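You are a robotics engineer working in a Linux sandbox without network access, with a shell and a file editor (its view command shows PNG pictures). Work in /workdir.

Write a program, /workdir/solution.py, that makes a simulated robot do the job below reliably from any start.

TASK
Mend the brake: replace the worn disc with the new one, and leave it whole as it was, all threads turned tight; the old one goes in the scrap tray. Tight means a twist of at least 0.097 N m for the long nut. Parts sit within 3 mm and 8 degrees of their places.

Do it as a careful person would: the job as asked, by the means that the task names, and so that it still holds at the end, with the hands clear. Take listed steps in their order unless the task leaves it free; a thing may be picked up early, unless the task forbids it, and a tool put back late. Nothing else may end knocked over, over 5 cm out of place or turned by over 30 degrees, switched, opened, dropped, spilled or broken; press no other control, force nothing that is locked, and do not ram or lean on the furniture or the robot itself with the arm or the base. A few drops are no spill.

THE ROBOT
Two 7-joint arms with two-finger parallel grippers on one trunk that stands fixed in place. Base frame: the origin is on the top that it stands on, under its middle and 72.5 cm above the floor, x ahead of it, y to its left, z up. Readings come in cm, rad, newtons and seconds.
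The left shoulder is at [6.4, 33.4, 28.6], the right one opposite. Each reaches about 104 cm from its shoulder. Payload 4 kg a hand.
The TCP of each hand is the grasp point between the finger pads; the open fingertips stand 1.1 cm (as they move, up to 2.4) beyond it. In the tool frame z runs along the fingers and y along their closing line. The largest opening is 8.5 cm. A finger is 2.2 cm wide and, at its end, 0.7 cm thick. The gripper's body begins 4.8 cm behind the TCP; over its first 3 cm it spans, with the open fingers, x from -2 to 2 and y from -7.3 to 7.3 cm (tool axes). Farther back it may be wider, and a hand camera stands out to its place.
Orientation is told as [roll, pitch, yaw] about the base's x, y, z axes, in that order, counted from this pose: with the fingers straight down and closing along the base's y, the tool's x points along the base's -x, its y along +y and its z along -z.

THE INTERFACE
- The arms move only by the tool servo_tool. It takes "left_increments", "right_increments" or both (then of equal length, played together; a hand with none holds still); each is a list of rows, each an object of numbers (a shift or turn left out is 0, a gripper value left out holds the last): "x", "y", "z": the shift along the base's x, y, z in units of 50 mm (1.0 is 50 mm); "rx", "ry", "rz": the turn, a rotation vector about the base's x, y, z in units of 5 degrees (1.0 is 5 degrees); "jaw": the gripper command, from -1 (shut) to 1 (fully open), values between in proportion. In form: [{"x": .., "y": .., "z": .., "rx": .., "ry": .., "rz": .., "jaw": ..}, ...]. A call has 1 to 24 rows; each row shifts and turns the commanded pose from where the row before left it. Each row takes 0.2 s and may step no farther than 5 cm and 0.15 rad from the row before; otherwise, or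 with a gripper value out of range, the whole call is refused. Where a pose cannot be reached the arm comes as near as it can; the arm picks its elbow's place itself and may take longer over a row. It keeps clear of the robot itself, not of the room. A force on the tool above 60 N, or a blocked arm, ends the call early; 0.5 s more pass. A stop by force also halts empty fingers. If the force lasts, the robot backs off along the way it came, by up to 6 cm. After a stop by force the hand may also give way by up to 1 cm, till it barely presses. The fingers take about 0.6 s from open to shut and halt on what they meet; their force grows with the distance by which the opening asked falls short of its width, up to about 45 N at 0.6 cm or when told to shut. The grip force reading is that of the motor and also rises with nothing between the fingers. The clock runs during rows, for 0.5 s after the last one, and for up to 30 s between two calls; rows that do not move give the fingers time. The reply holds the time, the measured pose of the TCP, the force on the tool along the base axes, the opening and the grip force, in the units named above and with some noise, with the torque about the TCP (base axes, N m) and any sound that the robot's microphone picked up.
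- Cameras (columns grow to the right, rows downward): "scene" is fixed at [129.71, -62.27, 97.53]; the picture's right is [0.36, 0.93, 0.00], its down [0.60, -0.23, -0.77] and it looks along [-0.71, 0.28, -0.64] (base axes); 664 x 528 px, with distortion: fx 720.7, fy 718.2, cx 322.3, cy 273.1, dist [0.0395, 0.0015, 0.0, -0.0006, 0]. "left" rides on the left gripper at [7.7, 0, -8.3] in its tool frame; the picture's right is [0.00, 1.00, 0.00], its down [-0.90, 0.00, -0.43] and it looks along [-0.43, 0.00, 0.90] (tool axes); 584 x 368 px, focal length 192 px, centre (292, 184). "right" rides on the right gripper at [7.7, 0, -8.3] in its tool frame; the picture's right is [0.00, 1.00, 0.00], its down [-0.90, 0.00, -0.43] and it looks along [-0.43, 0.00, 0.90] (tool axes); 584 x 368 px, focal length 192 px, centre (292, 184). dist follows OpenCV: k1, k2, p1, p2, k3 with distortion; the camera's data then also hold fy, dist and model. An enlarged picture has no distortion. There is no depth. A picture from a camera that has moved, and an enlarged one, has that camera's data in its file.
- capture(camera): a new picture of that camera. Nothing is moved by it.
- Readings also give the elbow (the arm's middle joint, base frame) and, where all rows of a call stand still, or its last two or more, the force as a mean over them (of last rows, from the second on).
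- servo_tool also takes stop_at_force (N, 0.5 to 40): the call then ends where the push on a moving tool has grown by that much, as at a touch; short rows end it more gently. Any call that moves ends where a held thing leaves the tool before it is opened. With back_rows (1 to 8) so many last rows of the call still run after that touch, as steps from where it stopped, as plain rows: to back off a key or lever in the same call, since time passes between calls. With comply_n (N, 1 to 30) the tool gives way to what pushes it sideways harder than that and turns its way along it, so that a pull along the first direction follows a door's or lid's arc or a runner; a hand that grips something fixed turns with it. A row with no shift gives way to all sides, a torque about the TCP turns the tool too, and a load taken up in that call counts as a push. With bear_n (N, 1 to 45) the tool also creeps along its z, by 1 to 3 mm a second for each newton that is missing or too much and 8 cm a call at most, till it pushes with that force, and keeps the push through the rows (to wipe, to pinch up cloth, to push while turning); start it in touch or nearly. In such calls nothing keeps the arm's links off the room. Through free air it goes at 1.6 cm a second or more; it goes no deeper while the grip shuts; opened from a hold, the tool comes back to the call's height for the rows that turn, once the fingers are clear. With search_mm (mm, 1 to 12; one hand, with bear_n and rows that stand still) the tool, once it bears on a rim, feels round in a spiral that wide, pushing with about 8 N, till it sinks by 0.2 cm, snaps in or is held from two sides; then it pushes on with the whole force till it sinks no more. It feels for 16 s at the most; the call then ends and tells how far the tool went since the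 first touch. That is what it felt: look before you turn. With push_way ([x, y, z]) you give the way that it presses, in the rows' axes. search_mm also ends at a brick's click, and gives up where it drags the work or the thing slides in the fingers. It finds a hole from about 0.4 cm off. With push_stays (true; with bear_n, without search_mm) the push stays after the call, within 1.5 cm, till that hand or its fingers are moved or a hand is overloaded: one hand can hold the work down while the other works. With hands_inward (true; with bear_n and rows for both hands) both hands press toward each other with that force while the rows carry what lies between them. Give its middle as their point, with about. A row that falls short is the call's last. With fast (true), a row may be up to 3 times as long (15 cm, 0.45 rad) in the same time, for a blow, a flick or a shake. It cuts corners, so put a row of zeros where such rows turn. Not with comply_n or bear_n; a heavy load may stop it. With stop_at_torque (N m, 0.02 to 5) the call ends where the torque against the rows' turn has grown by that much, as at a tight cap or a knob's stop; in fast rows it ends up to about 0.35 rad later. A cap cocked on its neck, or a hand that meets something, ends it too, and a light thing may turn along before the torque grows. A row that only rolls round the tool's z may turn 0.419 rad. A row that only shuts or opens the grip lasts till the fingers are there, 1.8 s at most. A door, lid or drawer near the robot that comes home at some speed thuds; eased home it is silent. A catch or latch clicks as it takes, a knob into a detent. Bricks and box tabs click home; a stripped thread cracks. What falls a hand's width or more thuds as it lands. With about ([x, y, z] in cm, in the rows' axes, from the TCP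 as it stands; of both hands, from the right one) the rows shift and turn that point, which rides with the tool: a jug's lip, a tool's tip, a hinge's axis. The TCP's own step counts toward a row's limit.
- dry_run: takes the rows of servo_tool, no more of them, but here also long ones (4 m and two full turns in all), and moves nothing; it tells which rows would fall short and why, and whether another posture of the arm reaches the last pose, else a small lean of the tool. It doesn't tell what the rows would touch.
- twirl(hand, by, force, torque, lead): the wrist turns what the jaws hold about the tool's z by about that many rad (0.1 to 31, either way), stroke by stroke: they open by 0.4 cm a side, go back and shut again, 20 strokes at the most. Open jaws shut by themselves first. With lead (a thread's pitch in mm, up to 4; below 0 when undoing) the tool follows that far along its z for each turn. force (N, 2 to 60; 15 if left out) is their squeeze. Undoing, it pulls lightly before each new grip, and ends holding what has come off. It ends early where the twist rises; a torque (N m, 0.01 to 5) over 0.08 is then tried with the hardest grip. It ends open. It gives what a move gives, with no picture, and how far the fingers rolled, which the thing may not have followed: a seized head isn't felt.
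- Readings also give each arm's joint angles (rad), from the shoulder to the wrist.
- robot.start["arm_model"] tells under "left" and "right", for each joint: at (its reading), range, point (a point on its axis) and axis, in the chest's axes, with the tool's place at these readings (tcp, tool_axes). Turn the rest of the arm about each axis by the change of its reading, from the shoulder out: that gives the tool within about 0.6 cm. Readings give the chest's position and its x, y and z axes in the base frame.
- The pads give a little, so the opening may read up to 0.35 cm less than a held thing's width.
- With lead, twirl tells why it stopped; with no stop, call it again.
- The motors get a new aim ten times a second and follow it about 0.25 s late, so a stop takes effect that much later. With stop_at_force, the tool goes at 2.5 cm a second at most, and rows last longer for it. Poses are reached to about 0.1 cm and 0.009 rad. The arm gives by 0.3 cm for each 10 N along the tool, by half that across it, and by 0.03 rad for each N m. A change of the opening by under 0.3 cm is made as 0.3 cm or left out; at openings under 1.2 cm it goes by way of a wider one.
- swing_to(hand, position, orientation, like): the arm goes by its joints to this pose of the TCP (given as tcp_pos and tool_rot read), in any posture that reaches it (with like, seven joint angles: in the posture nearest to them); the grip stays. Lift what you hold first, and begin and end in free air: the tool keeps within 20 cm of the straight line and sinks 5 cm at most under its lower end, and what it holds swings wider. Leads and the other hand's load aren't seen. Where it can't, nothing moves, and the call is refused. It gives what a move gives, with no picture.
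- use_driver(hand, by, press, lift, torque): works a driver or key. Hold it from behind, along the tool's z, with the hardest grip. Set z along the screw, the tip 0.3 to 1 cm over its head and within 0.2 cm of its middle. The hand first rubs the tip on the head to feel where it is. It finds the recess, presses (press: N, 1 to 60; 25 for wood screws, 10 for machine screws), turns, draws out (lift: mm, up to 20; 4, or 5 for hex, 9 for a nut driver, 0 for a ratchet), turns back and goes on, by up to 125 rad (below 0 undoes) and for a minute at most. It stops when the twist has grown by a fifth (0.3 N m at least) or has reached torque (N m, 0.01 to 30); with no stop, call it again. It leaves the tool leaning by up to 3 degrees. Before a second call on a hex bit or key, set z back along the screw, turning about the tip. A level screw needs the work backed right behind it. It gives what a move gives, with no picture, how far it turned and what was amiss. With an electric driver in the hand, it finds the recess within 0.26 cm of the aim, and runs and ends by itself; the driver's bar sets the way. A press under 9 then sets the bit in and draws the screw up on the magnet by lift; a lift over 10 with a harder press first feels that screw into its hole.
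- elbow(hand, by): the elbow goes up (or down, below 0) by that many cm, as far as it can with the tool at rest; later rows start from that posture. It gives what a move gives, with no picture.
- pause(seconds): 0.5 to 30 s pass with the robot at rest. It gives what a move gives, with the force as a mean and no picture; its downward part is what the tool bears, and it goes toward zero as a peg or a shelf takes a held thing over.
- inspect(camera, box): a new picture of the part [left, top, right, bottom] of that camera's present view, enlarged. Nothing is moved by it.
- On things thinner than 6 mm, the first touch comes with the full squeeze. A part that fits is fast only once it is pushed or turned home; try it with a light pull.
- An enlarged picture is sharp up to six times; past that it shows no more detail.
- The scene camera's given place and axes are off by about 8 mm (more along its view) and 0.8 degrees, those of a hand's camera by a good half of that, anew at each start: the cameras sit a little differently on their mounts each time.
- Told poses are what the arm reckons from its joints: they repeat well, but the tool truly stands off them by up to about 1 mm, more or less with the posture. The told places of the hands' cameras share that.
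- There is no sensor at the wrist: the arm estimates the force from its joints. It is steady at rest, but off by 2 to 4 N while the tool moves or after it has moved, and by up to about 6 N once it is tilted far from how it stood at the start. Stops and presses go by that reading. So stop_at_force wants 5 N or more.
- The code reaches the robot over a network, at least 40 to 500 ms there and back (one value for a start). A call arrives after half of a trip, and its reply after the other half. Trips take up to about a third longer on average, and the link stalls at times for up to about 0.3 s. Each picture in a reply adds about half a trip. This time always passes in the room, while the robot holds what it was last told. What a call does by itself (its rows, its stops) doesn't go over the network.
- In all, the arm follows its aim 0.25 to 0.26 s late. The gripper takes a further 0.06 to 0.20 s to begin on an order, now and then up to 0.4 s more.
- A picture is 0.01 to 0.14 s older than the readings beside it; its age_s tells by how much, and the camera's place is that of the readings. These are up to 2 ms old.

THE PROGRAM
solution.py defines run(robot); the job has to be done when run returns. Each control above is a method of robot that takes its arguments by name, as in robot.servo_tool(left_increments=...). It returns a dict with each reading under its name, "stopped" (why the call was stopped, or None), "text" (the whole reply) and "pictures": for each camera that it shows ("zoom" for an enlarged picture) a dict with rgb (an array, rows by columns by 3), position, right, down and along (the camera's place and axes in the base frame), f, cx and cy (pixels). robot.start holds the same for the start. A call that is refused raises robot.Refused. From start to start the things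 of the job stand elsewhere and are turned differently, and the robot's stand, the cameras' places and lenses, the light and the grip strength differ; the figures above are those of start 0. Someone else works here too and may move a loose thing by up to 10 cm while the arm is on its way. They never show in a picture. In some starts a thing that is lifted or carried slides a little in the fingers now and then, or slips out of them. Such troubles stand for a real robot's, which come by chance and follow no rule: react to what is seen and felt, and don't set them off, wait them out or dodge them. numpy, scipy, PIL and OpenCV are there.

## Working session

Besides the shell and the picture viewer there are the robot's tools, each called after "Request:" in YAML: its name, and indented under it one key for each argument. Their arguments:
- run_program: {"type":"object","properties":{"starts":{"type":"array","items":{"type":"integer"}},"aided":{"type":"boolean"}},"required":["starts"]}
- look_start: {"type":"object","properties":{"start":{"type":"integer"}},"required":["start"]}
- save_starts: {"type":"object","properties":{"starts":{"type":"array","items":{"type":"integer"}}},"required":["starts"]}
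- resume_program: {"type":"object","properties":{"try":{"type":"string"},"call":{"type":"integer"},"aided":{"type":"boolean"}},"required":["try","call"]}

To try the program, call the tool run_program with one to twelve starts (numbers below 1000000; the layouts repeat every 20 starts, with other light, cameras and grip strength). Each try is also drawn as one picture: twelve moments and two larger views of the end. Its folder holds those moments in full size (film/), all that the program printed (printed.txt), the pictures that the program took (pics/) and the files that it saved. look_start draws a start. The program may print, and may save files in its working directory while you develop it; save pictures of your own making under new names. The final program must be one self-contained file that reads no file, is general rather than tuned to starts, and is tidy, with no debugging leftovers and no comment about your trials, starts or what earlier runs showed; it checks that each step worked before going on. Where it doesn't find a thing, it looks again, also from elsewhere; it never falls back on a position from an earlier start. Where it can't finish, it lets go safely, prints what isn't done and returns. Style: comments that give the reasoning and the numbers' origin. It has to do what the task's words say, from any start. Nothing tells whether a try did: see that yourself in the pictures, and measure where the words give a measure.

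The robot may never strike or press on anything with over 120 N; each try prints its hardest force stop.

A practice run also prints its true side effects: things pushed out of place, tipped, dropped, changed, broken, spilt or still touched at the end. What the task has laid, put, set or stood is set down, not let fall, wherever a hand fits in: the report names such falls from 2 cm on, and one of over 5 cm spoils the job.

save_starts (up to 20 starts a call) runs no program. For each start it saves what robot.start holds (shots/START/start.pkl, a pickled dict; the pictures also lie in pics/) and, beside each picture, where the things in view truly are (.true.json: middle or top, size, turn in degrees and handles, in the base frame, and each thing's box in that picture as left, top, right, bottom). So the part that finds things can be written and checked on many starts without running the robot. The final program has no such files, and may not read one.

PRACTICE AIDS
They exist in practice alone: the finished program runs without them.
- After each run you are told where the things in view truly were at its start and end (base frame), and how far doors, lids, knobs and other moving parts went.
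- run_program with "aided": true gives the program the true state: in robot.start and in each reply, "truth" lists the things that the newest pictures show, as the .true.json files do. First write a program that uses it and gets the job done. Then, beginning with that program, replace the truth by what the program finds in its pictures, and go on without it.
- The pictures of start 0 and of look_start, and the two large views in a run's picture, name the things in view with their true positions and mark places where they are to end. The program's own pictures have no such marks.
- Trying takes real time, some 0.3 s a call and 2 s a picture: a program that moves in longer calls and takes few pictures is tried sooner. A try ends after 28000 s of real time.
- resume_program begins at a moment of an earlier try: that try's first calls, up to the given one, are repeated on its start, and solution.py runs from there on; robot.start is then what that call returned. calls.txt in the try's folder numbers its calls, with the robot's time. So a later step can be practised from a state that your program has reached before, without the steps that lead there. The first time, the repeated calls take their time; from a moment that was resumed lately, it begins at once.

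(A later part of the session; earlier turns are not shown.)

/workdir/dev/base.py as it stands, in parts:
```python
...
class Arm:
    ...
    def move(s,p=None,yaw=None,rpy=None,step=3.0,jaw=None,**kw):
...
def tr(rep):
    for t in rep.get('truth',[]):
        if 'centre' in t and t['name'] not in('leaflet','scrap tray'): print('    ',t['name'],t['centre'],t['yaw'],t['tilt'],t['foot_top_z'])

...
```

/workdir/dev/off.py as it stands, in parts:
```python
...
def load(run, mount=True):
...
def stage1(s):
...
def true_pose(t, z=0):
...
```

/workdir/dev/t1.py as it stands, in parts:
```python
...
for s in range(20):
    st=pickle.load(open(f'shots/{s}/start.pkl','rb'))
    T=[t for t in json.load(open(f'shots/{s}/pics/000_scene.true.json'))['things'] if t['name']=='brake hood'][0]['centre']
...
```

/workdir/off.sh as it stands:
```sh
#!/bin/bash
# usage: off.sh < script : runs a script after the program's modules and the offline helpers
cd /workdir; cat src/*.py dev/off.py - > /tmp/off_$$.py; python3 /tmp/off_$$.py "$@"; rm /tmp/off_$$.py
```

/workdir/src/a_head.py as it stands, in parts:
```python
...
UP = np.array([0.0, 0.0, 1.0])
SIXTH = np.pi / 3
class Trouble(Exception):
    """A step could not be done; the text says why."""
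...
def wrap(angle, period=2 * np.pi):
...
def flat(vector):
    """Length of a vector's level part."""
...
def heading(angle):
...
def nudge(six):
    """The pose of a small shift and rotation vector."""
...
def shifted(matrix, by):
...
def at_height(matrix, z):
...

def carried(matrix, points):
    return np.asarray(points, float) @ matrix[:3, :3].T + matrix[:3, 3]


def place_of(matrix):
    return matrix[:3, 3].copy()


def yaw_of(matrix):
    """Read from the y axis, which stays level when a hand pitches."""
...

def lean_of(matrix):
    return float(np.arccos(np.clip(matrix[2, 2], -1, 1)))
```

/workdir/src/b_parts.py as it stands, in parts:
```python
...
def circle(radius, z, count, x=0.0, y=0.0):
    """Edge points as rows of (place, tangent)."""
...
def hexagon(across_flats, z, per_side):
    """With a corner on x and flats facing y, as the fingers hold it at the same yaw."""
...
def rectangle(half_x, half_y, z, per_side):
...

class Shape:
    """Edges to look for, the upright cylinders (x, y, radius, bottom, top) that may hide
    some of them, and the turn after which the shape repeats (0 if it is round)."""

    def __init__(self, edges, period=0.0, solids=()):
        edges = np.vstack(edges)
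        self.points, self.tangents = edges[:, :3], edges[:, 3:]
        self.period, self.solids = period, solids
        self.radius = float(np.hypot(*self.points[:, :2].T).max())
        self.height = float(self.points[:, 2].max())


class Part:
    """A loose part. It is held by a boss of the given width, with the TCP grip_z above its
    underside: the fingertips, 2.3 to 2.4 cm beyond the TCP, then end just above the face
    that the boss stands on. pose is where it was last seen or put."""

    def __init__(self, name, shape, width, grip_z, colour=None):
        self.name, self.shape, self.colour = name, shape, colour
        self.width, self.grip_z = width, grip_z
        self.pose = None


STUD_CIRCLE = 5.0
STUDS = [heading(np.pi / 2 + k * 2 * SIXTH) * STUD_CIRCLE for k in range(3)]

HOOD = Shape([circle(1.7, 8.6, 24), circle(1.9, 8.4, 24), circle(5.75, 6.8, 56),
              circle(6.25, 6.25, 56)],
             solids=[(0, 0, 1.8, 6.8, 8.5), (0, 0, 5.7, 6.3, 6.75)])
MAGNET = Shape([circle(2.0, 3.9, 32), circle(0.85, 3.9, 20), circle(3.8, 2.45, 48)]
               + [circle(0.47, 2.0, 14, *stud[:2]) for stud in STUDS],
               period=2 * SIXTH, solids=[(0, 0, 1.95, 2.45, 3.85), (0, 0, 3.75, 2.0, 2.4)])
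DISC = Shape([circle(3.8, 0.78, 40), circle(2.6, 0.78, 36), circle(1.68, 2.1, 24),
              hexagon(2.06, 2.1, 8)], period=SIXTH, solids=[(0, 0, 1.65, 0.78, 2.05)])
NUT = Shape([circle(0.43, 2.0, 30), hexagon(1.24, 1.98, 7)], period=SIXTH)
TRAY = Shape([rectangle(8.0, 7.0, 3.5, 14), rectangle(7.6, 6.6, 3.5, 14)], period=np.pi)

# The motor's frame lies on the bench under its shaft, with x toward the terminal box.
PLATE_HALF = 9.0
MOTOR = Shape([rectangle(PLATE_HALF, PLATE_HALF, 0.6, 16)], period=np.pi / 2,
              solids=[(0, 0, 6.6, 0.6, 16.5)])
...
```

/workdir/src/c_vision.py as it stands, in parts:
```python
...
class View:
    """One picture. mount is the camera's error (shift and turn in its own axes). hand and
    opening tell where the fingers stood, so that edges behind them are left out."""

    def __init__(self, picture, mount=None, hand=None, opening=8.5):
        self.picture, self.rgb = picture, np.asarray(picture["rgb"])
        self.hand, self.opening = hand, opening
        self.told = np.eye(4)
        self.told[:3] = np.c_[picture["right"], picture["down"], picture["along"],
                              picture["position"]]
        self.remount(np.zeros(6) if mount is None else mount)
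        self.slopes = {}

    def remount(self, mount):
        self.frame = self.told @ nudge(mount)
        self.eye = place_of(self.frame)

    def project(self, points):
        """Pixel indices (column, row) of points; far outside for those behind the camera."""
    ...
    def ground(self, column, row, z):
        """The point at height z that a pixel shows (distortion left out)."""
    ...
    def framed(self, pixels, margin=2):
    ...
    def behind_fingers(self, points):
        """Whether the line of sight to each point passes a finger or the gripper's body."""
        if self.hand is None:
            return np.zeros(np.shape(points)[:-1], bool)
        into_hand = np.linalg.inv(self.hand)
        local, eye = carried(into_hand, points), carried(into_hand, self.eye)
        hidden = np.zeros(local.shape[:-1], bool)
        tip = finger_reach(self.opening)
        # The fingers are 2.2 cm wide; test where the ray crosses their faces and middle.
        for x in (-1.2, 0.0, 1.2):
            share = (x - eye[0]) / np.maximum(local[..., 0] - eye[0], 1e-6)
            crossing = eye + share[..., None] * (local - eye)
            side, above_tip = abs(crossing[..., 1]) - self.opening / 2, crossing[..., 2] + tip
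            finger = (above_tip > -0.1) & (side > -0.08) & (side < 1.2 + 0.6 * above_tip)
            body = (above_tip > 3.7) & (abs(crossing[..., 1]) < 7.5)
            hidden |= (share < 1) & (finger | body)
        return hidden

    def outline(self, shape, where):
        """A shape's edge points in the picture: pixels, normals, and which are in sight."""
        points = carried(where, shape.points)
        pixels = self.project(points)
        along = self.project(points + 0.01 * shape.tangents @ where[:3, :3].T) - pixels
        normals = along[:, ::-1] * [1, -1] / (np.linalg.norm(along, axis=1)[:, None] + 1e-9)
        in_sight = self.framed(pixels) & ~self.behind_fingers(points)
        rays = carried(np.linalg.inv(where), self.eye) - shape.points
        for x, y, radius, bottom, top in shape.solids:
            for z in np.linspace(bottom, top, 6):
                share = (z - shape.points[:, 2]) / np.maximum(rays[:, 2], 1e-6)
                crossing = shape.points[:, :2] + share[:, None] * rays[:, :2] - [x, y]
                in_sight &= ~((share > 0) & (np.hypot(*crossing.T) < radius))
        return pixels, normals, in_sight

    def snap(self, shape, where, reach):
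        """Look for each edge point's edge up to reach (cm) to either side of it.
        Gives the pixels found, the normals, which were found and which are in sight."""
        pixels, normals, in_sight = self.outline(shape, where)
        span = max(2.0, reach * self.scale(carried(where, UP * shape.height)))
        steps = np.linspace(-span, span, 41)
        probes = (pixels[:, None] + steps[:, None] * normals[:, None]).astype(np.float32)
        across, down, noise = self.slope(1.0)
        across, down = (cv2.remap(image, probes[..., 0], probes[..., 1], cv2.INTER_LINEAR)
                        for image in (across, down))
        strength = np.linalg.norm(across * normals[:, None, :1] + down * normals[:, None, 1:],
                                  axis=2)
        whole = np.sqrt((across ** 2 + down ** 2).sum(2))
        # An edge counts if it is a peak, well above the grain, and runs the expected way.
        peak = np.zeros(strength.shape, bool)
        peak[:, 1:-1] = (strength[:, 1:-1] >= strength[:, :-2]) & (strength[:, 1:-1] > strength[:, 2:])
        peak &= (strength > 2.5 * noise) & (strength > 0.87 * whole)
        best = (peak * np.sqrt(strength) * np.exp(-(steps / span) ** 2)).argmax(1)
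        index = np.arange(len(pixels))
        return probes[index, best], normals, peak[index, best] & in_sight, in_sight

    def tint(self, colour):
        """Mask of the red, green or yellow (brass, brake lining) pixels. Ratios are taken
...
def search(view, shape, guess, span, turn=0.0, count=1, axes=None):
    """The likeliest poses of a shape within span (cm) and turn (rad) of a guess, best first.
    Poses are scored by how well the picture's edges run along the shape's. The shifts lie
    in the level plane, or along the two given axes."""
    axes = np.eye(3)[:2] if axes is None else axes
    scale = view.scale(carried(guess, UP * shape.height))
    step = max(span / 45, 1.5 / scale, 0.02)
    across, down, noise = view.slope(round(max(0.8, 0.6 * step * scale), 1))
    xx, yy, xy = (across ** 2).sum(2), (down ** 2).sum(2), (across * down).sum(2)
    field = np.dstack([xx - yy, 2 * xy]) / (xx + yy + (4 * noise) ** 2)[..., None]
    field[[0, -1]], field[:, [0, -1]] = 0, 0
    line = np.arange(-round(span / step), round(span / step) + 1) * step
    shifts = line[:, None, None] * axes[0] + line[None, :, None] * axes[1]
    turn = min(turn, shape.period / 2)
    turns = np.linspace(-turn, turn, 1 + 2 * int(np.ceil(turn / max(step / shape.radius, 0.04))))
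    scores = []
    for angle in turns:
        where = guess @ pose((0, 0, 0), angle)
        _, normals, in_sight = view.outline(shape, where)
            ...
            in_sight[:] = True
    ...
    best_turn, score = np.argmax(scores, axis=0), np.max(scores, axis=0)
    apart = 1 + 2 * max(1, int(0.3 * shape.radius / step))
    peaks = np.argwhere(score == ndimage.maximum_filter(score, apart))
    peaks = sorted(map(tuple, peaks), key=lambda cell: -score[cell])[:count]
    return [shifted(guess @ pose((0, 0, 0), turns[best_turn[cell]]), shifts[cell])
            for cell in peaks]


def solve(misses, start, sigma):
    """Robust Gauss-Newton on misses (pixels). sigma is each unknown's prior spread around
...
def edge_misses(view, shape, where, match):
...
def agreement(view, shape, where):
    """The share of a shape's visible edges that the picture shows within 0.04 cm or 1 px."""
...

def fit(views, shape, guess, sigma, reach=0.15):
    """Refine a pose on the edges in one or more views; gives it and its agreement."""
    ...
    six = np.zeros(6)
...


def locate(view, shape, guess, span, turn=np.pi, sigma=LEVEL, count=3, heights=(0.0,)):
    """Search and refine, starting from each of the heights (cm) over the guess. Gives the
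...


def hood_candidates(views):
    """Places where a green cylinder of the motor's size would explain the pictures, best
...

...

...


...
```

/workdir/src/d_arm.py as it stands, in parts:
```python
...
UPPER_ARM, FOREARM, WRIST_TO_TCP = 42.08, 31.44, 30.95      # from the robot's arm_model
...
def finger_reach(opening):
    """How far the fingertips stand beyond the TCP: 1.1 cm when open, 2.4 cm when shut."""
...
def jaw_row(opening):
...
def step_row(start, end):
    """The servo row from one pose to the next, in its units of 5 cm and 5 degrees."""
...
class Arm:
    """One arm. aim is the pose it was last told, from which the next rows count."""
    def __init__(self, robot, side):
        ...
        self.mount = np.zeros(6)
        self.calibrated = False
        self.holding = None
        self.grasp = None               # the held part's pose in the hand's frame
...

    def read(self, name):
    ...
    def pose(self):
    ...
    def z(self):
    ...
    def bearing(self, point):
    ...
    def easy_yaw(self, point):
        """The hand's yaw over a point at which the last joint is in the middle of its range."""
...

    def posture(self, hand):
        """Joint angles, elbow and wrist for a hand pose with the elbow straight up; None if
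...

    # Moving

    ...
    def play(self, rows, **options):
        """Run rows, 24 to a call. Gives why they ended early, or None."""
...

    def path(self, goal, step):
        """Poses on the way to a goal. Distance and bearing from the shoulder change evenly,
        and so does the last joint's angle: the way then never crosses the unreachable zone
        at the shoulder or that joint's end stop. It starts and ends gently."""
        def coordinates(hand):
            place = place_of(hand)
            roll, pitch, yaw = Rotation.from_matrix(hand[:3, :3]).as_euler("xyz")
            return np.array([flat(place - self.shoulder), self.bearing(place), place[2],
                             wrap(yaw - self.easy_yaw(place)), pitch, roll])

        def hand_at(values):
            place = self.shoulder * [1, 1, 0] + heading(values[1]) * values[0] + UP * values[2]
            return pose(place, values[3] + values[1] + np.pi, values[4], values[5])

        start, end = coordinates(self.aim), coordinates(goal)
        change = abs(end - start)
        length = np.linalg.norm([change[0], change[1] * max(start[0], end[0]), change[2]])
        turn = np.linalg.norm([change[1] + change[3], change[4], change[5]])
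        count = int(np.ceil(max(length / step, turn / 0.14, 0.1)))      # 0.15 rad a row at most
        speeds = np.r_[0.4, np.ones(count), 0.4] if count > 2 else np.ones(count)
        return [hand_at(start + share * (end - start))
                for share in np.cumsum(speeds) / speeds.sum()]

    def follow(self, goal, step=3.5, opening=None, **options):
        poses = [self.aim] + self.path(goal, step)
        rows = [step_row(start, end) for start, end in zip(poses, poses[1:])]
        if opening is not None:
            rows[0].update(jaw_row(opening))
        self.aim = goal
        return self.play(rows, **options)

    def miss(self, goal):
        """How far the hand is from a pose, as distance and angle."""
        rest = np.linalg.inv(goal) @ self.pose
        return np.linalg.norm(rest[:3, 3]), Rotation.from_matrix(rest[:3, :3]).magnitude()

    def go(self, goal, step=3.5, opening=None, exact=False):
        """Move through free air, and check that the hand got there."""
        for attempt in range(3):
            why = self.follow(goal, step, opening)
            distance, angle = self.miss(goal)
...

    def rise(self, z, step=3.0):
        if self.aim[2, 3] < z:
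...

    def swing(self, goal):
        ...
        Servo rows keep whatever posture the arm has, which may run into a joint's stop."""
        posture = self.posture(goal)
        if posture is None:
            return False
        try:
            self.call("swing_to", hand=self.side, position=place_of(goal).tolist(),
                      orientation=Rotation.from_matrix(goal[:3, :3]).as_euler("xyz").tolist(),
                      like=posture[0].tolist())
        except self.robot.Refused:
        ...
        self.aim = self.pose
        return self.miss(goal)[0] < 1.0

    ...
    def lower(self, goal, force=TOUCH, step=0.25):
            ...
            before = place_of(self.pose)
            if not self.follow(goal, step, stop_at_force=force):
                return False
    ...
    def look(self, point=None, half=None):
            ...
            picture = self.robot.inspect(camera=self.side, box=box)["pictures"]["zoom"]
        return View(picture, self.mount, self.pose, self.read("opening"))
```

View /workdir/pics/a.png

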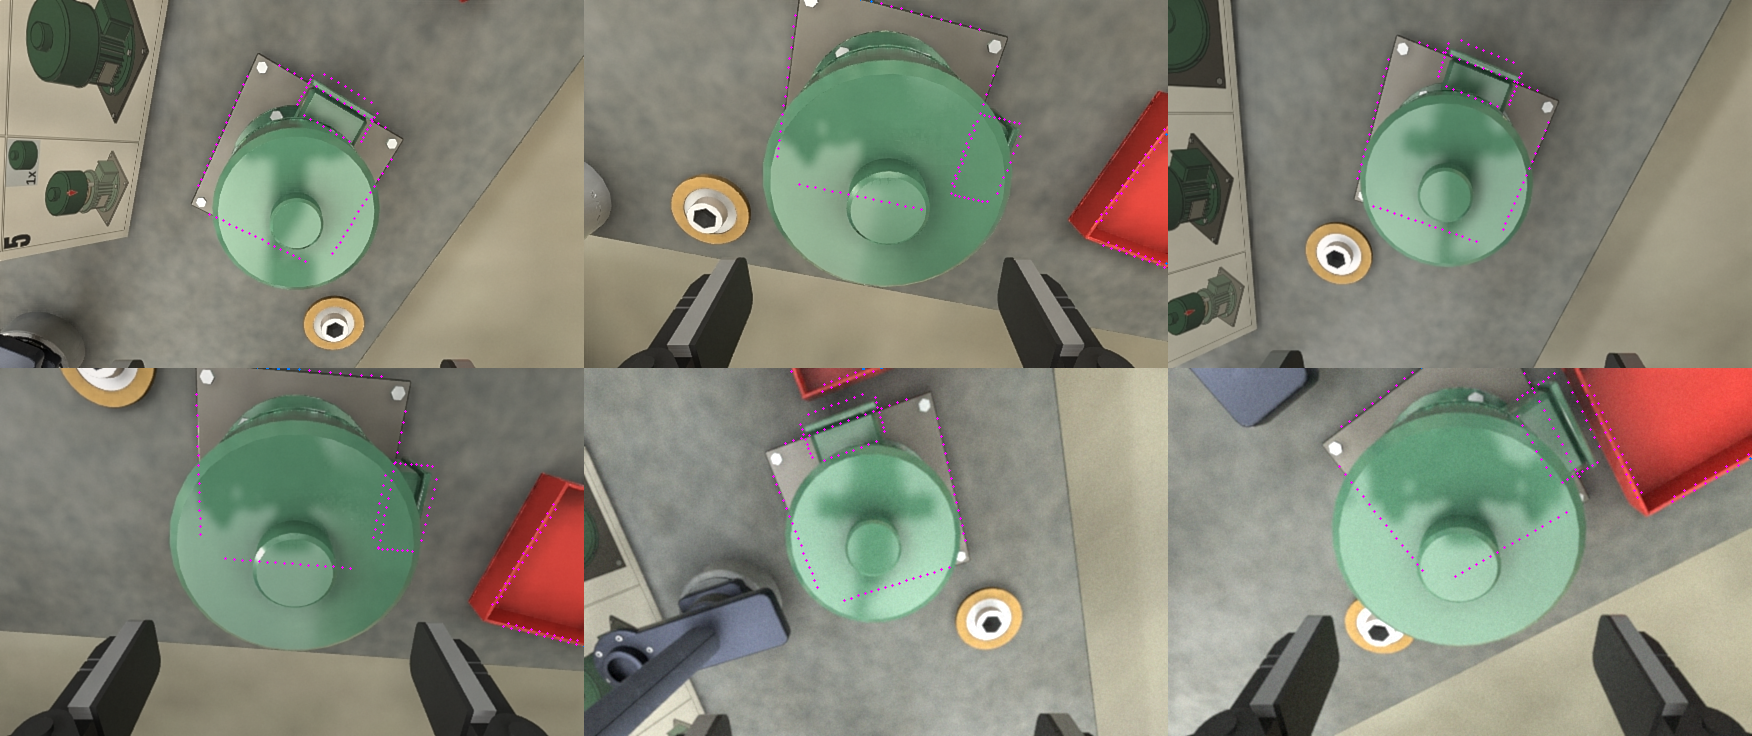

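```bash
cd /workdir && python3 - <<'E'
p='src/a_head.py'; s=open(p).read()
s=s.replace('''def carried(matrix, points):
    return np.asarray(points, float) @ matrix[:3, :3].T + matrix[:3, 3]
''','''def carried(matrix, points):
    """Points of a frame, seen from outside it. A stack of poses gives a stack of results."""
    moved = np.asarray(points, float) @ np.swapaxes(matrix[..., :3, :3], -1, -2)
    return moved + (matrix[..., None, :3, 3] if matrix.ndim > 2 else matrix[:3, 3])
''')
s=s.replace('''def place_of(matrix):
    return matrix[:3, 3].copy()
''','''def turned(matrix, angle):
    """A pose turned about its own z."""
    return matrix @ pose((0, 0, 0), angle)


def place_of(matrix):
    return matrix[..., :3, 3].copy()
''')
s=s.replace('''def lean_of(matrix):''','''def apart(first, second):
    """The distance and the angle between two poses."""
    rest = np.linalg.inv(first) @ second
    return np.linalg.norm(rest[:3, 3]), Rotation.from_matrix(rest[:3, :3]).magnitude()


def lean_of(matrix):''')
open(p,'w').write(s)

p='src/b_parts.py'; s=open(p).read()
i=s.index('class Shape:')
s=s[:i]+'''class Shape:
    """Edges to look for, the turn after which they repeat (0 if the shape is round), and
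    the upright cylinders (radius, bottom, top) that the shape is made of."""

    def __init__(self, edges, period=0.0, body=(), radius=None):
        edges = np.vstack(edges)
        self.points, self.tangents = edges[:, :3], edges[:, 3:]
        self.period, self.body = period, body
        self.radius = radius or float(np.hypot(*self.points[:, :2].T).max())
        self.height = float(self.points[:, 2].max())


class Part:
    """A loose thing. It is held by a boss of the given width, with the TCP grip_z above its
    underside: the fingertips, 2.3 to 2.4 cm beyond the TCP, then end just above the face
    that the boss stands on. pose is where it was last seen or put, seat its place on the
    motor."""

    def __init__(self, name, shape, colour=None, width=0.0, grip_z=0.0):
        self.name, self.shape, self.colour = name, shape, colour
        self.width, self.grip_z = width, grip_z
        self.pose = self.seat = None
        self.mounted = False


STUDS = [heading(np.pi / 2 + k * 2 * SIXTH) * 5.0 for k in range(3)]

HOOD = Shape([circle(1.7, 8.6, 24), circle(1.9, 8.4, 24), circle(5.75, 6.8, 56),
              circle(6.25, 6.25, 56)], body=[(6.25, 0, 6.25), (5.75, 6.25, 6.8), (1.85, 6.8, 8.55)])
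MAGNET_BODY = [(3.8, 0, 2.45), (2.0, 2.45, 3.9)]
MAGNET_RINGS = [circle(2.0, 3.9, 32), circle(0.85, 3.9, 20), circle(3.8, 2.45, 48)]
MAGNET = Shape(MAGNET_RINGS + [circle(0.47, 2.0, 16, *stud[:2]) for stud in STUDS],
               2 * SIXTH, MAGNET_BODY, radius=5.9)
# With the nuts on, their bores show where the holes in the lugs are.
CLAMPED_MAGNET = Shape(MAGNET_RINGS + [circle(0.43, 4.0, 16, *stud[:2]) for stud in STUDS],
                       2 * SIXTH, MAGNET_BODY)
DISC = Shape([circle(3.8, 0.78, 40), circle(2.6, 0.78, 36), circle(1.68, 2.1, 24),
              hexagon(2.06, 2.1, 8)], SIXTH, [(3.8, 0, 0.78), (1.68, 0.78, 2.1)])
NUT = Shape([circle(0.43, 2.0, 30), hexagon(1.24, 1.98, 7), hexagon(1.27, 0.02, 7)],
            SIXTH, [(0.63, 0, 1.98)], radius=0.75)
TRAY_HALVES = (8.0, 7.0)
TRAY = Shape([rectangle(*TRAY_HALVES, 3.5, 14), rectangle(7.6, 6.6, 3.5, 14)], np.pi)
PLATE = Shape([rectangle(8.5, 8.5, 0.6, 16)], np.pi / 2, [(6.4, 0.6, 16.5)])

# Heights over the bench, which is the base frame's z = 0: the parts' undersides on the motor.
HOOD_SEAT, DISC_SEAT, MAGNET_SEAT, NUT_SEAT = 9.7, 10.5, 11.35, 13.35
STUD_TOP, TRAY_FLOOR = 14.8, 0.4


'''
open(p,'w').write(s)

p='src/c_vision.py'; s=open(p).read()
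s=s.replace('''    """One picture. mount is the camera's error (shift and turn in its own axes). hand and
    opening tell where the fingers stood, so that edges behind them are left out."""

    def __init__(self, picture, mount=None, hand=None, opening=8.5):
        self.picture, self.rgb = picture, np.asarray(picture["rgb"])
        self.hand, self.opening = hand, opening
''','''    """One picture. mount is the camera's error (shift and turn in its own axes). hand and
    opening tell where the fingers stood, and screens lists shapes and their poses, so that
    edges behind these are left out."""

    def __init__(self, picture, mount=None, hand=None, opening=8.5):
        self.picture, self.rgb = picture, np.asarray(picture["rgb"])
        self.hand, self.opening, self.screens = hand, opening, []
''')
s=s.replace("for x in (-1.2, 0.0, 1.2):","for x in np.linspace(-1.2, 1.2, 5):").replace("test where the ray crosses their faces and middle.","test where the ray crosses planes through them.")
old=s[s.index("        in_sight = self.framed(pixels) & ~self.behind_fingers(points)"):s.index("    def snap(")]
s=s.replace(old,'''        in_sight = self.framed(pixels) & ~self.behind_fingers(points)
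        for screen in [(shape, where)] + self.screens:
            in_sight &= ~self.behind(points, *screen)
        return pixels, normals, in_sight

''')
s=s.replace('''    def outline(self''','''    def behind(self, points, shape, where):
        """Whether the line of sight to each point passes through a shape's body."""
        into_shape = np.linalg.inv(where)
        local = carried(into_shape, points)
        rays = carried(into_shape, self.eye) - local
        climb = np.where(abs(rays[..., 2:]) > 1e-6, rays[..., 2:], 1e-6)
        hidden = np.zeros(local.shape[:-1], bool)
        for radius, bottom, top in shape.body:
            # The body is shrunk a little, so that it doesn't hide its own edges.
            share = (np.linspace(bottom + 0.05, top - 0.05, 8) - local[..., 2:]) / climb
            off_axis = np.hypot(local[..., :1] + share * rays[..., :1],
                                local[..., 1:2] + share * rays[..., 1:2])
            hidden |= ((share > 0) & (share < 1) & (off_axis < radius - 0.05)).any(-1)
        return hidden

    def outline(self''')
s=s.replace("step = max(span / 45, 1.5 / scale, 0.02)","step = max(span / 32, 1.5 / scale, 0.03)")
s=s.replace("where = guess @ pose((0, 0, 0), angle)","where = turned(guess, angle)").replace("shifted(guess @ pose((0, 0, 0), turns[best_turn[cell]]), shifts[cell])\n            for cell in peaks]","shifted(turned(guess, turns[best_turn[cell]]), shifts[cell]) for cell in peaks]")
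s=s.replace("apart = 1 + 2 * max","window = 1 + 2 * max").replace("maximum_filter(score, apart)","maximum_filter(score, window)")
old=s[s.index("def fit("):s.index("def locate(")]
s=s.replace(old,'''def fit(views, shape, guess, sigma, reach=0.15, anchor=None):
    """Refine a pose on the edges in one or more views; gives it and its agreement. sigma
    is the spread of the shifts and turns in the anchor's frame: by default the shape's top."""
    sigma = np.array(sigma, float) * [1, 1, 1, 1, 1, shape.period > 0]
    anchor = guess @ pose(UP * shape.height) if anchor is None else anchor
    back = np.linalg.inv(anchor) @ guess
    six = np.zeros(6)
    for share in (1.0, 0.7, 0.5, 0.35):
        matches = [view.snap(shape, anchor @ nudge(six) @ back, max(0.04, reach * share))
                   for view in views]
        six = solve(lambda values: np.concatenate(
            [edge_misses(view, shape, anchor @ nudge(values) @ back, match)
             for view, match in zip(views, matches)]), six, sigma)
    where = anchor @ nudge(six) @ back
    return where, float(np.mean([agreement(view, shape, where) for view in views]))


''')
s=s.replace('''def hood_candidates(views):''','''def colour_spots(view, part):
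    """Where patches of a part's colour and of about its size lie, taken as on the bench."""
    mask = cv2.morphologyEx(view.tint(part.colour).astype(np.uint8), cv2.MORPH_CLOSE, np.ones((3, 3)))
    spots = []
    for contour in cv2.findContours(mask, cv2.RETR_EXTERNAL, cv2.CHAIN_APPROX_SIMPLE)[0]:
        rim = np.array([view.ground(*pixel, part.shape.height / 2)[:2] for pixel in contour[:, 0]])
        middle, radius = cv2.minEnclosingCircle(rim.astype(np.float32))
        if 0.5 * part.shape.radius < radius < 1.3 * part.shape.radius + 1.2:
            spots.append(np.array([*middle, 0.0]))
    return spots


def hood_candidates(views):''')
open(p,'w').write(s)

p='src/d_arm.py'; s=open(p).read()
old=s[s.index("    def posture(self, hand):"):s.index("    # Moving")]
s=s.replace(old,'''    def postures(self, hands):
        """Joint angles for a hand pose, or a stack of them, with the elbow straight up; and
        whether each pose is in reach with 0.1 rad or more left to every joint's stop."""
        out = place_of(hands) + WRIST_TO_TCP * hands[..., :3, 2] - self.shoulder
        bend = np.arccos(np.clip(((out ** 2).sum(-1) - UPPER_ARM ** 2 - FOREARM ** 2)
                                 / (2 * UPPER_ARM * FOREARM), -1, 1))
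        swing = np.arctan2(out[..., 1], out[..., 0])
        lift = (np.arctan2(np.hypot(out[..., 0], out[..., 1]), out[..., 2])
                - np.arctan2(FOREARM * np.sin(bend), UPPER_ARM + FOREARM * np.cos(bend)))
        forearm = Rotation.from_euler("ZY", np.stack([swing, lift + bend], -1).reshape(-1, 2))
        # With all joints at 0 the hand points straight up, its frame rolled by half a turn.
        rest = (forearm.inv().as_matrix().reshape(*swing.shape, 3, 3) @ hands[..., :3, :3]
                * [1, -1, -1])
        twist = np.arctan2(rest[..., 1, 2], rest[..., 0, 2])
        nod = np.arccos(np.clip(rest[..., 2, 2], -1, 1))
        spin = np.arctan2(rest[..., 2, 1], -rest[..., 2, 0])
        # The arm is also kept off the stretched elbow and wrist, where it moves badly.
        in_reach = ((bend > 0.45) & (bend < 2.4) & (abs(swing) < 2.2) & (abs(twist) < 1.2)
                    & (nod > 0.15) & (nod < 1.92) & (abs(spin) < 2.5))
        return np.stack([swing * self.sign, lift, 0 * lift, bend, -twist * self.sign, nod,
                         -spin * self.sign], -1), in_reach

''')
old=s[s.index("    def path(self"):s.index("    def rise(")]
s=s.replace(old,'''    def path(self, goal, step):
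        """Poses on the way to a goal. Distance and bearing from the shoulder change evenly,
        and so does the last joint's angle: the way then never crosses the unreachable zone
        at the shoulder or that joint's end stop. It starts and ends gently."""
        def coordinates(hand, spin_near):
            place = place_of(hand)
            roll, pitch, yaw = Rotation.from_matrix(hand[:3, :3]).as_euler("xyz")
            spin = spin_near + wrap(yaw - self.easy_yaw(place) - spin_near)
            return np.array([flat(place - self.shoulder), self.bearing(place), place[2],
                             spin, pitch, roll])

        def hand_at(values):
            place = self.shoulder * [1, 1, 0] + heading(values[1]) * values[0] + UP * values[2]
            return pose(place, values[3] + values[1] + np.pi, values[4], values[5])

        # Twirling may leave the hand more than half a turn from its easy yaw.
        start = coordinates(self.aim, self.read("joint angles")[6] * self.sign)
        end = coordinates(goal, 0.0 if apart(self.aim, goal)[1] > 0.1 else start[3])
        change = abs(end - start)
        length = np.linalg.norm([change[0], change[1] * max(start[0], end[0]), change[2]])
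        turn = np.linalg.norm([change[1] + change[3], change[4], change[5]])
        count = int(np.ceil(max(length / step, turn / 0.135, 0.1)))     # 0.15 rad a row at most
        speeds = np.r_[0.4, np.ones(count), 0.4] if count > 2 else np.ones(count)
        return [hand_at(start + share * (end - start))
                for share in np.cumsum(speeds) / speeds.sum()]

    def trace(self, poses, opening=None, **options):
        rows = [step_row(start, end) for start, end in zip([self.aim] + poses, poses)]
        if opening is not None:
            rows[0].update(jaw_row(opening))
        self.aim = poses[-1]
        return self.play(rows, **options)

    def go(self, goal, step=3.0, opening=None, exact=False):
        """Move through free air, and check that the hand got there."""
        for attempt in range(3):
            why = self.trace(self.path(goal, step), opening)
            distance, angle = apart(goal, self.pose)
            # Poses are reached to 0.1 cm and 0.009 rad; more is an offset left in the aim.
            if distance < (0.1 if exact else 0.2) and angle < (0.01 if exact else 0.02):
                return
            self.aim = self.pose
        if distance > 0.3 or angle > 0.03:
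            raise Trouble(f"the {self.side} hand stopped {distance:.1f} cm short: {why}")

''')
s=s.replace('''        posture = self.posture(goal)
        if posture is None:
            return False
''','''        joints, in_reach = self.postures(goal)
        if not in_reach:
            return False
''').replace("like=posture[0].tolist())","like=joints.tolist())").replace("return self.miss(goal)[0] < 1.0","return apart(goal, self.pose)[0] < 1.0")
s=s.replace("if not self.follow(goal, step, stop_at_force=force):","if not self.trace(self.path(goal, step), stop_at_force=force):")
s=s.replace('''        return View(picture, self.mount, self.pose, self.read("opening"))
''','''        return View(picture, self.mount, self.pose, self.read("opening"))


''').rstrip('\n')+'\n\n\n'
s=s.replace("        self.calibrated = False\n","")
open(p,'w').write(s)
E
cat > src/e_bench.py <<'E'
# ---------------------------------------------------------------- the bench

CELL = 0.25             # cm; about one pixel of a hand camera 46 cm above the bench
MAP_HALF = 60.0
TALL = 27.0             # the height taken for what isn't known: that of the leaflet
HOVER = 5.0             # cm above its goal at which the hand looks and aims
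MARGIN = 2.5            # cm kept clear on the way; the arm cuts corners by about 1 cm
PITCHES = np.radians(np.arange(-45, 46, 5))


def hand_spheres(opening):
    """The hand and wrist as spheres (x, y, z, radius) in the hand's frame."""
    half, tip = opening / 2, -finger_reach(opening)
    side = [(0.6, half + 0.3, tip + 0.5, 0.5), (-0.6, half + 0.3, tip + 0.5, 0.5),
            (0, half + 0.2, tip + 2.0, 1.1), (0, half + 0.6, tip + 3.8, 1.2),
            (0, half + 1.8, 3.8, 1.7), (0, 5.0, 6.5, 2.1), (-5.5, 2.2, 16.5, 3.0)]
    middle = [(0, 0, 8.5, 3.8), (0, 0, 13, 5.5), (0, 0, 19, 4.8), (0, 0, 25, 4.8),
              (0, 0, 31, 5.5), (-7.9, 0, 8.5, 2.6)]
    return np.array(side + [(x, -y, z, r) for x, y, z, r in side] + middle)


def hold(part, yaw, pitch):
    """The hand's pose in a part's frame. A pitched hand grips nearer to the fingertips' lower
    corner (they are 2.2 cm wide), and that corner stays as high as an upright hand's tips."""
    aside = 0.5 * np.clip(pitch / 0.3, -1, 1)
    height = part.grip_z - 2.35 + (1.1 - abs(aside)) * abs(np.sin(pitch))
    return pose(UP * height, yaw, pitch) @ pose((-aside, 0, 2.35))


def wide_for(part):
    """The opening with which a part is approached and left."""
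    return part.width + (1.1 if part.shape is NUT else 1.6)


class Bench:
    """The bench round the motor: where its top is bare, and what stands on it."""

    def __init__(self, plate, views, things, shoulders):
        self.plate, self.motor, self.things = plate, place_of(plate), things
        self.studs = []
        # The robot's own stand: the arms' feet, and the post with its bracket.
        self.stand = [(pose(shoulder * [1, 1, 0]), 0, 0, 5.5, 60) for shoulder in shoulders]
        self.stand += [(np.eye(4), 0, 0, 2.5, 100)]
        xs, ys = np.meshgrid(*[np.arange(-MAP_HALF, MAP_HALF, CELL)] * 2, indexing="ij")
        self.points = self.motor + np.dstack([xs, ys, 0 * xs])
        plans = [self.plan_view(view) for view in views]
        on_top = self.front_edge(plans)
        distance = np.hypot(xs, ys)
        bare = np.any([self.bare(*plan, on_top, distance) for plan in plans], axis=0)
        # Known things are kept as solids, and may move. In a picture they reach out beyond
        # their feet by up to 0.7 times their height.
        bare |= distance < PLATE.radius + 2
        for thing in things:
            if thing.pose is not None and not thing.mounted:
                bare |= (np.linalg.norm(self.points - place_of(thing.pose), axis=2)
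                         < thing.shape.radius + 0.7 * thing.shape.height + 1.5)
        # Specks under 2 cm wide are stains and shadows' edges. Gaps under 5 cm between the
        # rest are plain parts of one thing, such as the paper between the leaflet's pictures.
        unknown = ndimage.distance_transform_edt(on_top & ~bare) * CELL > 1.0
        unknown = ndimage.distance_transform_edt(~unknown) * CELL < 1.0 + 2.5
        unknown = ndimage.distance_transform_edt(unknown) * CELL > 2.5
        unknown[[0, -1]] = unknown[:, [0, -1]] = True
        self.to_unknown = ndimage.distance_transform_edt(~(unknown & on_top)) * CELL
        self.to_edge = (ndimage.distance_transform_edt(on_top) * CELL if not on_top.all()
                        else self.to_unknown)

    def cell(self, points):
        index = np.rint((np.asarray(points)[..., :2] - self.motor[:2] + MAP_HALF) / CELL)
        return tuple(np.moveaxis(np.clip(index, 0, len(self.points) - 1).astype(int), -1, 0))

    # The map

    def plan_view(self, view):
        """A picture laid out on the bench's plane: its colour slopes, and what it covers."""
        pixels = view.project(self.points).astype(np.float32)
        image = cv2.remap(view.rgb.astype(np.float32), pixels[..., 0], pixels[..., 1],
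                          cv2.INTER_LINEAR, borderMode=cv2.BORDER_REPLICATE)
        logs = cv2.GaussianBlur(np.log(image + 20), (0, 0), 1.0)
        # The top is mottled in brightness but not in hue, so hue weighs three times as much.
        grey = logs.mean(2, keepdims=True)
        slopes = np.stack(np.gradient(grey + 3 * (logs - grey), axis=(0, 1)), axis=-1)
        return slopes, view.framed(pixels) & ~view.behind_fingers(self.points)

    def front_edge(self, plans):
        """The cells on the bench's side of its front edge. That is the one straight line
        near the motor that runs through the whole picture; the leaflet's foot is short."""
        distances, along = np.arange(PLATE.radius, 40, CELL), np.arange(-45.0, 45, 2)
        grains = [np.median(np.linalg.norm(slopes, axis=(2, 3))[seen]) for slopes, seen in plans]
        best, on_top = 0.5, np.ones(self.points.shape[:2], bool)
        for angle in np.radians(np.arange(360)):
            out = heading(angle)
            cells = self.cell(self.motor + distances[:, None, None] * out
                              + along[:, None] * np.cross(UP, out))
            hits = looks = 0
            for (slopes, seen), grain in zip(plans, grains):
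                strength = np.linalg.norm(slopes[cells] @ out[:2], axis=-1) / grain
                hits += (seen[cells] * strength ** 2 / (strength ** 2 + 4)).sum(1)
                looks += seen[cells].sum(1)
            score = hits / np.maximum(looks, len(along))
            if score.max() > best:
                best, on_top = score.max(), (self.points - self.motor) @ out < distances[score.argmax()]
        return on_top

    @staticmethod
    def bare(slopes, seen, on_top, distance):
        """The plain areas of one view that reach up to the motor's plate."""
        strength = np.linalg.norm(slopes, axis=(2, 3))
        plain = seen & on_top & (strength < 3.0 * np.median(strength[seen & on_top]))
        cores = ndimage.binary_erosion(plain, np.ones((7, 7)))      # shuts gaps in outlines
        labels, _ = ndimage.label(cores)
        ring = labels[(distance > PLATE.radius + 2) & (distance < PLATE.radius + 5)]
        cores &= (np.bincount(ring, minlength=labels.max() + 1) > 0.05 * len(ring))[labels]
        return ndimage.binary_dilation(cores, np.ones((7, 7)))

    # Clearance

    def solids(self, skip=None):
        """All that is known to stand about, as upright rounded boxes from the bench up:
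        (pose, half length, half width, corner radius, top)."""
        solids = [(self.plate, 8.5, 8.5, 0, 1.3),           # the plate with its bolts
                  (self.plate, 0, 0, 9.0, 7.7),             # the terminal box, on any side
                  (self.plate, 0, 0, 6.6, DISC_SEAT), (self.plate, 0, 0, 0.6, STUD_TOP),
                  (np.eye(4), 7.5, 2.5, 2.5, 16)]           # the bracket on the robot's post
        solids += [(pose(stud), 0, 0, 0.45, STUD_TOP) for stud in self.studs]
        for thing in self.things:
            if thing is skip or thing.pose is None:
                continue
            if thing.shape is TRAY:
                x, y = TRAY_HALVES
                solids += [(thing.pose, x, y, 0, TRAY_FLOOR)]
                solids += [(thing.pose @ pose((side * x, 0, 0)), 0, y, 0.3, 3.5) for side in (1, -1)]
                solids += [(thing.pose @ pose((0, side * y, 0)), x, 0, 0.3, 3.5) for side in (1, -1)]
            else:
                foot, (_, _, top), (boss, _, height) = thing.pose[2, 3], thing.shape.body[0], thing.shape.body[-1]
                solids += [(thing.pose, 0, 0, thing.shape.radius, foot + top),
                           (thing.pose, 0, 0, boss, foot + height)]
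        return solids

    @staticmethod
    def distance(points, solids):
        """From each point to the nearest solid; below zero inside one."""
        nearest = np.full(points.shape[:-1], np.inf)
        for where, half_x, half_y, radius, top in solids:
            x, y = points[..., 0] - where[0, 3], points[..., 1] - where[1, 3]
            cos, sin = np.cos(yaw_of(where)), np.sin(yaw_of(where))
            x, y = abs(cos * x + sin * y) - half_x, abs(cos * y - sin * x) - half_y
            aside = (np.hypot(np.maximum(x, 0), np.maximum(y, 0)) + np.minimum(np.maximum(x, y), 0)
                     - radius)
            above = points[..., 2] - top
            nearest = np.minimum(nearest, np.hypot(np.maximum(aside, 0), np.maximum(above, 0))
                                 + np.minimum(np.maximum(aside, above), 0))
        return nearest

    def room(self, hands, spheres, solids):
        """The least clearance of spheres that ride with each of a stack of hand poses."""
        points = carried(hands, spheres[:, :3])
        # The unknown is taken as upright walls, which errs by 2 cm or more on the safe side.
        unknown = np.maximum(self.to_unknown[self.cell(points)] + 2, points[..., 2] - TALL)
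        return (np.minimum(self.distance(points, solids), unknown) - spheres[:, 3]).min(-1)

    def ease(self, arm, hands, part):
        """How well each of a stack of hand poses suits for taking or leaving a part: clear of
        all else, with the wrist near mid range. Minus infinity where it won't do."""
        joints, in_reach = arm.postures(hands)
        in_reach &= arm.postures(shifted(hands, UP * HOVER))[1]
        usable, spheres = hands[in_reach], hand_spheres(wide_for(part))
        solids = self.solids(skip=part) + self.stand
        # The fingers pass close to things by design; the rest of the hand wants more room.
        fingers = spheres[:, 2] < 3
        finger_room = self.room(usable, spheres[fingers], solids)
        body_room = np.minimum(self.room(usable, spheres[~fingers], solids),
                               (carried(usable, spheres[~fingers, :3])[..., 2] - spheres[~fingers, 3]).min(-1))
        wrist = joints[in_reach]
        score = np.full(in_reach.shape, -np.inf)
        score[in_reach] = np.where(
            (finger_room > -0.5) & (body_room > -0.5),
            2 * np.minimum(finger_room, 0.5) + np.minimum(body_room, 3.0)
            - 0.15 * wrist[:, 6] ** 2 - 0.5 * wrist[:, 4] ** 2 - 3 * np.maximum(wrist[:, 3] - 2.2, 0)
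            - 2 * np.maximum(0.7 - wrist[:, 3], 0), -np.inf)
        return score

    # Plans

    def best_grip(self, arm, part, targets=None, pitches=PITCHES):
        """The best hold on a part as it lies that also serves for one of the target poses;
        None if there is none. An upright hand is preferred."""
        yaws = np.arange(0, 2 * np.pi - 0.01, SIXTH if part.shape is NUT else SIXTH / 4)
        holds = np.array([hold(part, yaw, pitch) for pitch in pitches for yaw in yaws])
        score = self.ease(arm, part.pose @ holds, part) - 5 * np.repeat(abs(np.array(pitches)), len(yaws))
        usable = np.isfinite(score)
        if targets is not None and usable.any():
            score[usable] += self.ease(arm, np.array(targets)[:, None] @ holds[usable], part).max(0)
        return holds[score.argmax()] if np.isfinite(score.max()) else None

    def best_target(self, arm, targets):
        """The target pose that is easiest to bring the held part to; None if none is."""
        score = self.ease(arm, np.array(targets) @ np.linalg.inv(arm.grasp), arm.holding)
        return targets[score.argmax()] if np.isfinite(score.max()) else None

    def parking(self, arm, avoid=()):
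        """A pose on the bare bench for the held part, where an upright hand can take it again."""
        part = arm.holding
        spots = self.points[::4, ::4].reshape(-1, 3)
        spots = spots[np.linalg.norm(spots - self.motor, axis=1) < 45]
        radius, reach = part.shape.radius, np.linalg.norm((spots - arm.shoulder)[:, :2], axis=1)
        gap = np.minimum(self.distance(spots - UP * 50, self.solids(skip=part) + self.stand),
                         self.to_unknown[self.cell(spots)] - 2) - radius
        for spot in avoid:
            gap = np.minimum(gap, np.linalg.norm((spots - spot)[:, :2], axis=1) - 2 * radius - 1)
        brink = self.to_edge[self.cell(spots)] - radius
        # Gaps count up to what the open hand needs. A short way leaves less time for a slip.
        score = (np.minimum(gap, 3.0) + 0.15 * np.minimum(gap, 5.0) + 0.5 * np.minimum(brink, 5.0)
                 - 0.08 * np.linalg.norm(spots - self.motor, axis=1))
        # A wide part stands safely with a quarter of its radius over the edge.
        score[(gap < 0.7) | (brink < -0.25 * radius) | (reach < 30) | (reach > 68)] = -np.inf
        order = np.argsort(-score)[:min(200, np.isfinite(score).sum())]
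        if len(order):
            turns = np.array([pose((0, 0, 0), k * SIXTH / 2) for k in range(12)])
            poses = np.array([shifted(turns, spots[index]) for index in order])
            total = self.ease(arm, poses @ np.linalg.inv(arm.grasp), part) + score[order, None]
            if np.isfinite(total.max()):
                return poses[np.unravel_index(total.argmax(), total.shape)]
        raise Trouble(f"there is no free place on the bench for the {part.name}")

    def route(self, arm, goal, step):
        """Poses that lead to a goal as low as is safe, so that what slips falls least."""
        poses = np.array([arm.aim] + arm.path(goal, step))
        spheres = hand_spheres(arm.read("opening"))
        if arm.holding:
            rim = circle(arm.holding.shape.radius, 0, 16)[:, :3]
            underside = carried(arm.grasp, np.vstack([rim, 0.6 * rim[::2], np.zeros(3)]))
            spheres = np.vstack([spheres, np.c_[underside, np.zeros(len(underside))]])
        lifts = np.arange(0, 36, 0.5)
        lifted = np.stack([shifted(poses, UP * lift) for lift in lifts], axis=1)
        blocked = self.room(lifted, spheres, self.solids(skip=arm.holding)) < MARGIN
        heights = poses[:, 2, 3] + (blocked * (lifts + 0.5)).max(1)
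        # Keep each height for the neighbouring poses too, and climb one step a row at most.
        index = np.arange(len(poses))
        heights = (heights - step * np.maximum(abs(index[:, None] - index) - 1, 0)).max(1)

        def upright(hand, start, end):
            count = int(np.ceil(abs(end - start) / step))
            return [at_height(hand, z) for z in np.linspace(start, end, count + 1)[1:]]

        return (upright(arm.aim, arm.aim[2, 3], heights[0])
                + [at_height(hand, z) for hand, z in zip(poses[1:], heights[1:])]
                + upright(goal, heights[-1], goal[2, 3]))


E
./off.sh <<'E'
ims=[]
class Rb: pass
for s in range(20):
    L,M,T=stage1(s)
    r=Rb(); r.start=pickle.load(open(f'shots/{s}/start.pkl','rb')); arms=[Arm(r,h) for h in ('left','right')]
    arm=[a for a in arms if a.side==L[0]['side']][0]
    pl=locate(L[0]['view'],PLATE,pose(place_of(M)),0.3)
    d=Part('d',DISC,'yellow',3.4,3.3); tr=Part('t',TRAY,'red')
    out=[]
    for p,n in ((d,'new disc'),(tr,'scrap tray')):
        res=[]
        for k in (1,5):
            V=L[k]['view']
            for sp in colour_spots(V,p):
                w,sc=locate(V,p.shape,pose(sp),2.5,count=1)
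                e=np.linalg.inv(true_pose(T[n]))@w
                res.append((round(sc,2),round(flat(place_of(e)),1),round(np.degrees(wrap(yaw_of(e),p.shape.period)))))
        out.append(sorted(res,reverse=True))
    print(s,'plate %.1f %.2f'%(np.degrees(yaw_of(pl[0])),pl[1]),*[str(o).replace('np.float64','') for o in out])
E
```

```text
0 plate 0.2 0.95 [(0.93, 0.1, 1), (0.9, 0.1, 5), (0.28, 97.2, -8), (0.24, 88.1, -20)] [(0.79, 0.2, 0), (0.49, 1.5, 1)]
1 plate -0.3 1.00 [(0.92, 0.1, -5), (0.87, 0.0, -4), (0.43, 90.0, 12), (0.33, 93.5, -25), (0.27, 92.3, 27), (0.08, 75.4, 3)] [(0.79, 0.2, 0), (0.65, 0.3, 1)]
2 plate -0.4 0.66 [(0.88, 0.1, 3), (0.78, 0.1, 5), (0.34, 81.6, 22), (0.27, 79.3, 19)] [(0.73, 0.3, 0), (0.21, 2.6, -90)]
3 plate 1.6 0.84 [(0.88, 0.1, -3), (0.87, 0.1, 6), (0.27, 94.9, -4), (0.27, 88.3, -10), (0.0, 94.3, 12)] [(0.76, 0.2, 1), (0.58, 0.4, 1)]
4 plate -0.2 1.00 [(0.93, 0.1, 6), (0.9, 0.1, 3), (0.48, 87.3, -20), (0.32, 98.8, 16), (0.0, 86.8, 21)] [(0.79, 0.3, 0), (0.73, 1.8, 89), (0.0, 193.6, -76)]
5 plate 0.1 0.73 [(0.93, 0.0, -7), (0.9, 0.2, -6), (0.5, 94.8, 13), (0.37, 114.8, 14), (0.29, 98.0, -1), (0.25, 98.5, 11)] [(0.75, 0.3, 1), (0.55, 0.5, 0)]
6 plate -0.1 0.97 [(0.89, 0.2, 4), (0.87, 0.0, -3), (0.29, 91.9, -23), (0.25, 92.0, -3), (0.24, 86.8, 29)] [(0.64, 0.3, 0), (0.2, 1.3, 0)]
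7 plate -0.1 0.94 [(0.92, 0.1, -1), (0.76, 0.1, -10), (0.33, 83.6, 14), (0.29, 90.0, -22), (0.28, 71.6, -15)] [(0.75, 0.2, 1), (0.25, 3.0, -89)]
8 plate -0.2 0.92 [(0.93, 0.0, -5), (0.91, 0.1, 12), (0.33, 100.6, 23), (0.29, 81.6, -3), (0.0, 92.2, -6)] [(0.69, 0.2, 1), (0.58, 0.4, 1), (0.0, 187.7, -12)]
9 plate -0.2 0.73 [(0.89, 0.2, -3), (0.77, 0.2, 8), (0.49, 84.1, 23), (0.31, 97.0, 19), (0.25, 96.4, 7)] [(0.62, 0.3, 1), (0.5, 0.6, -1)]
10 plate 0.1 0.94 [(0.82, 0.2, -3), (0.76, 0.1, -11), (0.31, 87.5, -25), (0.26, 85.1, -8), (0.03, 93.5, 12), (0.0, 66.0, -26)] [(0.79, 0.2, 2), (0.75, 0.1, 1)]
11 plate 0.3 0.97 [(0.96, 0.2, 2), (0.9, 0.2, -7)] [(0.71, 0.6, -1), (0.61, 0.5, 0)]
12 plate -0.3 1.00 [(0.93, 0.1, 6), (0.93, 0.1, -4), (0.5, 94.3, -1), (0.29, 97.7, -19), (0.28, 91.1, 26), (0.0, 80.2, -9)] [(0.72, 0.0, 0), (0.64, 0.3, 0)]
13 plate -0.1 1.00 [(0.89, 0.2, -4), (0.83, 0.1, 2), (0.44, 101.1, -27), (0.34, 98.7, 2), (0.03, 94.7, 11), (0.0, 113.9, -4), (0.0, 89.5, 4)] [(0.76, 0.1, 0), (0.55, 0.4, -2)]
14 plate -0.2 1.00 [(0.93, 0.1, 2), (0.86, 0.2, 6), (0.3, 97.6, 12), (0.26, 91.9, 16)] [(0.79, 0.3, 0), (0.72, 0.4, 0)]
15 plate -0.1 0.97 [(0.93, 0.1, -5), (0.92, 0.1, 3)] [(0.79, 0.3, 0), (0.63, 0.7, -1)]
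16 plate -0.4 0.79 [(0.86, 0.1, -3), (0.8, 0.1, 7), (0.28, 93.8, -6), (0.28, 90.7, 4), (0.0, 96.8, -21)] [(0.79, 0.2, -1), (0.61, 0.3, 0)]
17 plate 0.3 0.89 [(0.76, 0.2, 1), (0.74, 0.1, -1), (0.41, 103.0, -23), (0.0, 96.5, -24), (0.0, 89.1, 29)] [(0.83, 0.2, 1), (0.72, 0.2, 0)]
18 plate -0.2 0.81 [(0.75, 0.0, 3), (0.72, 0.2, -9), (0.32, 90.6, 13), (0.31, 92.9, 6), (0.0, 76.5, -30)] [(0.7, 0.4, 0), (0.62, 0.3, 0)]
19 plate 0.1 1.00 [(0.93, 0.2, -2), (0.92, 0.3, 3), (0.32, 89.1, 8), (0.31, 94.8, 3)] [(0.82, 0.3, 0), (0.74, 0.2, 0)]
```

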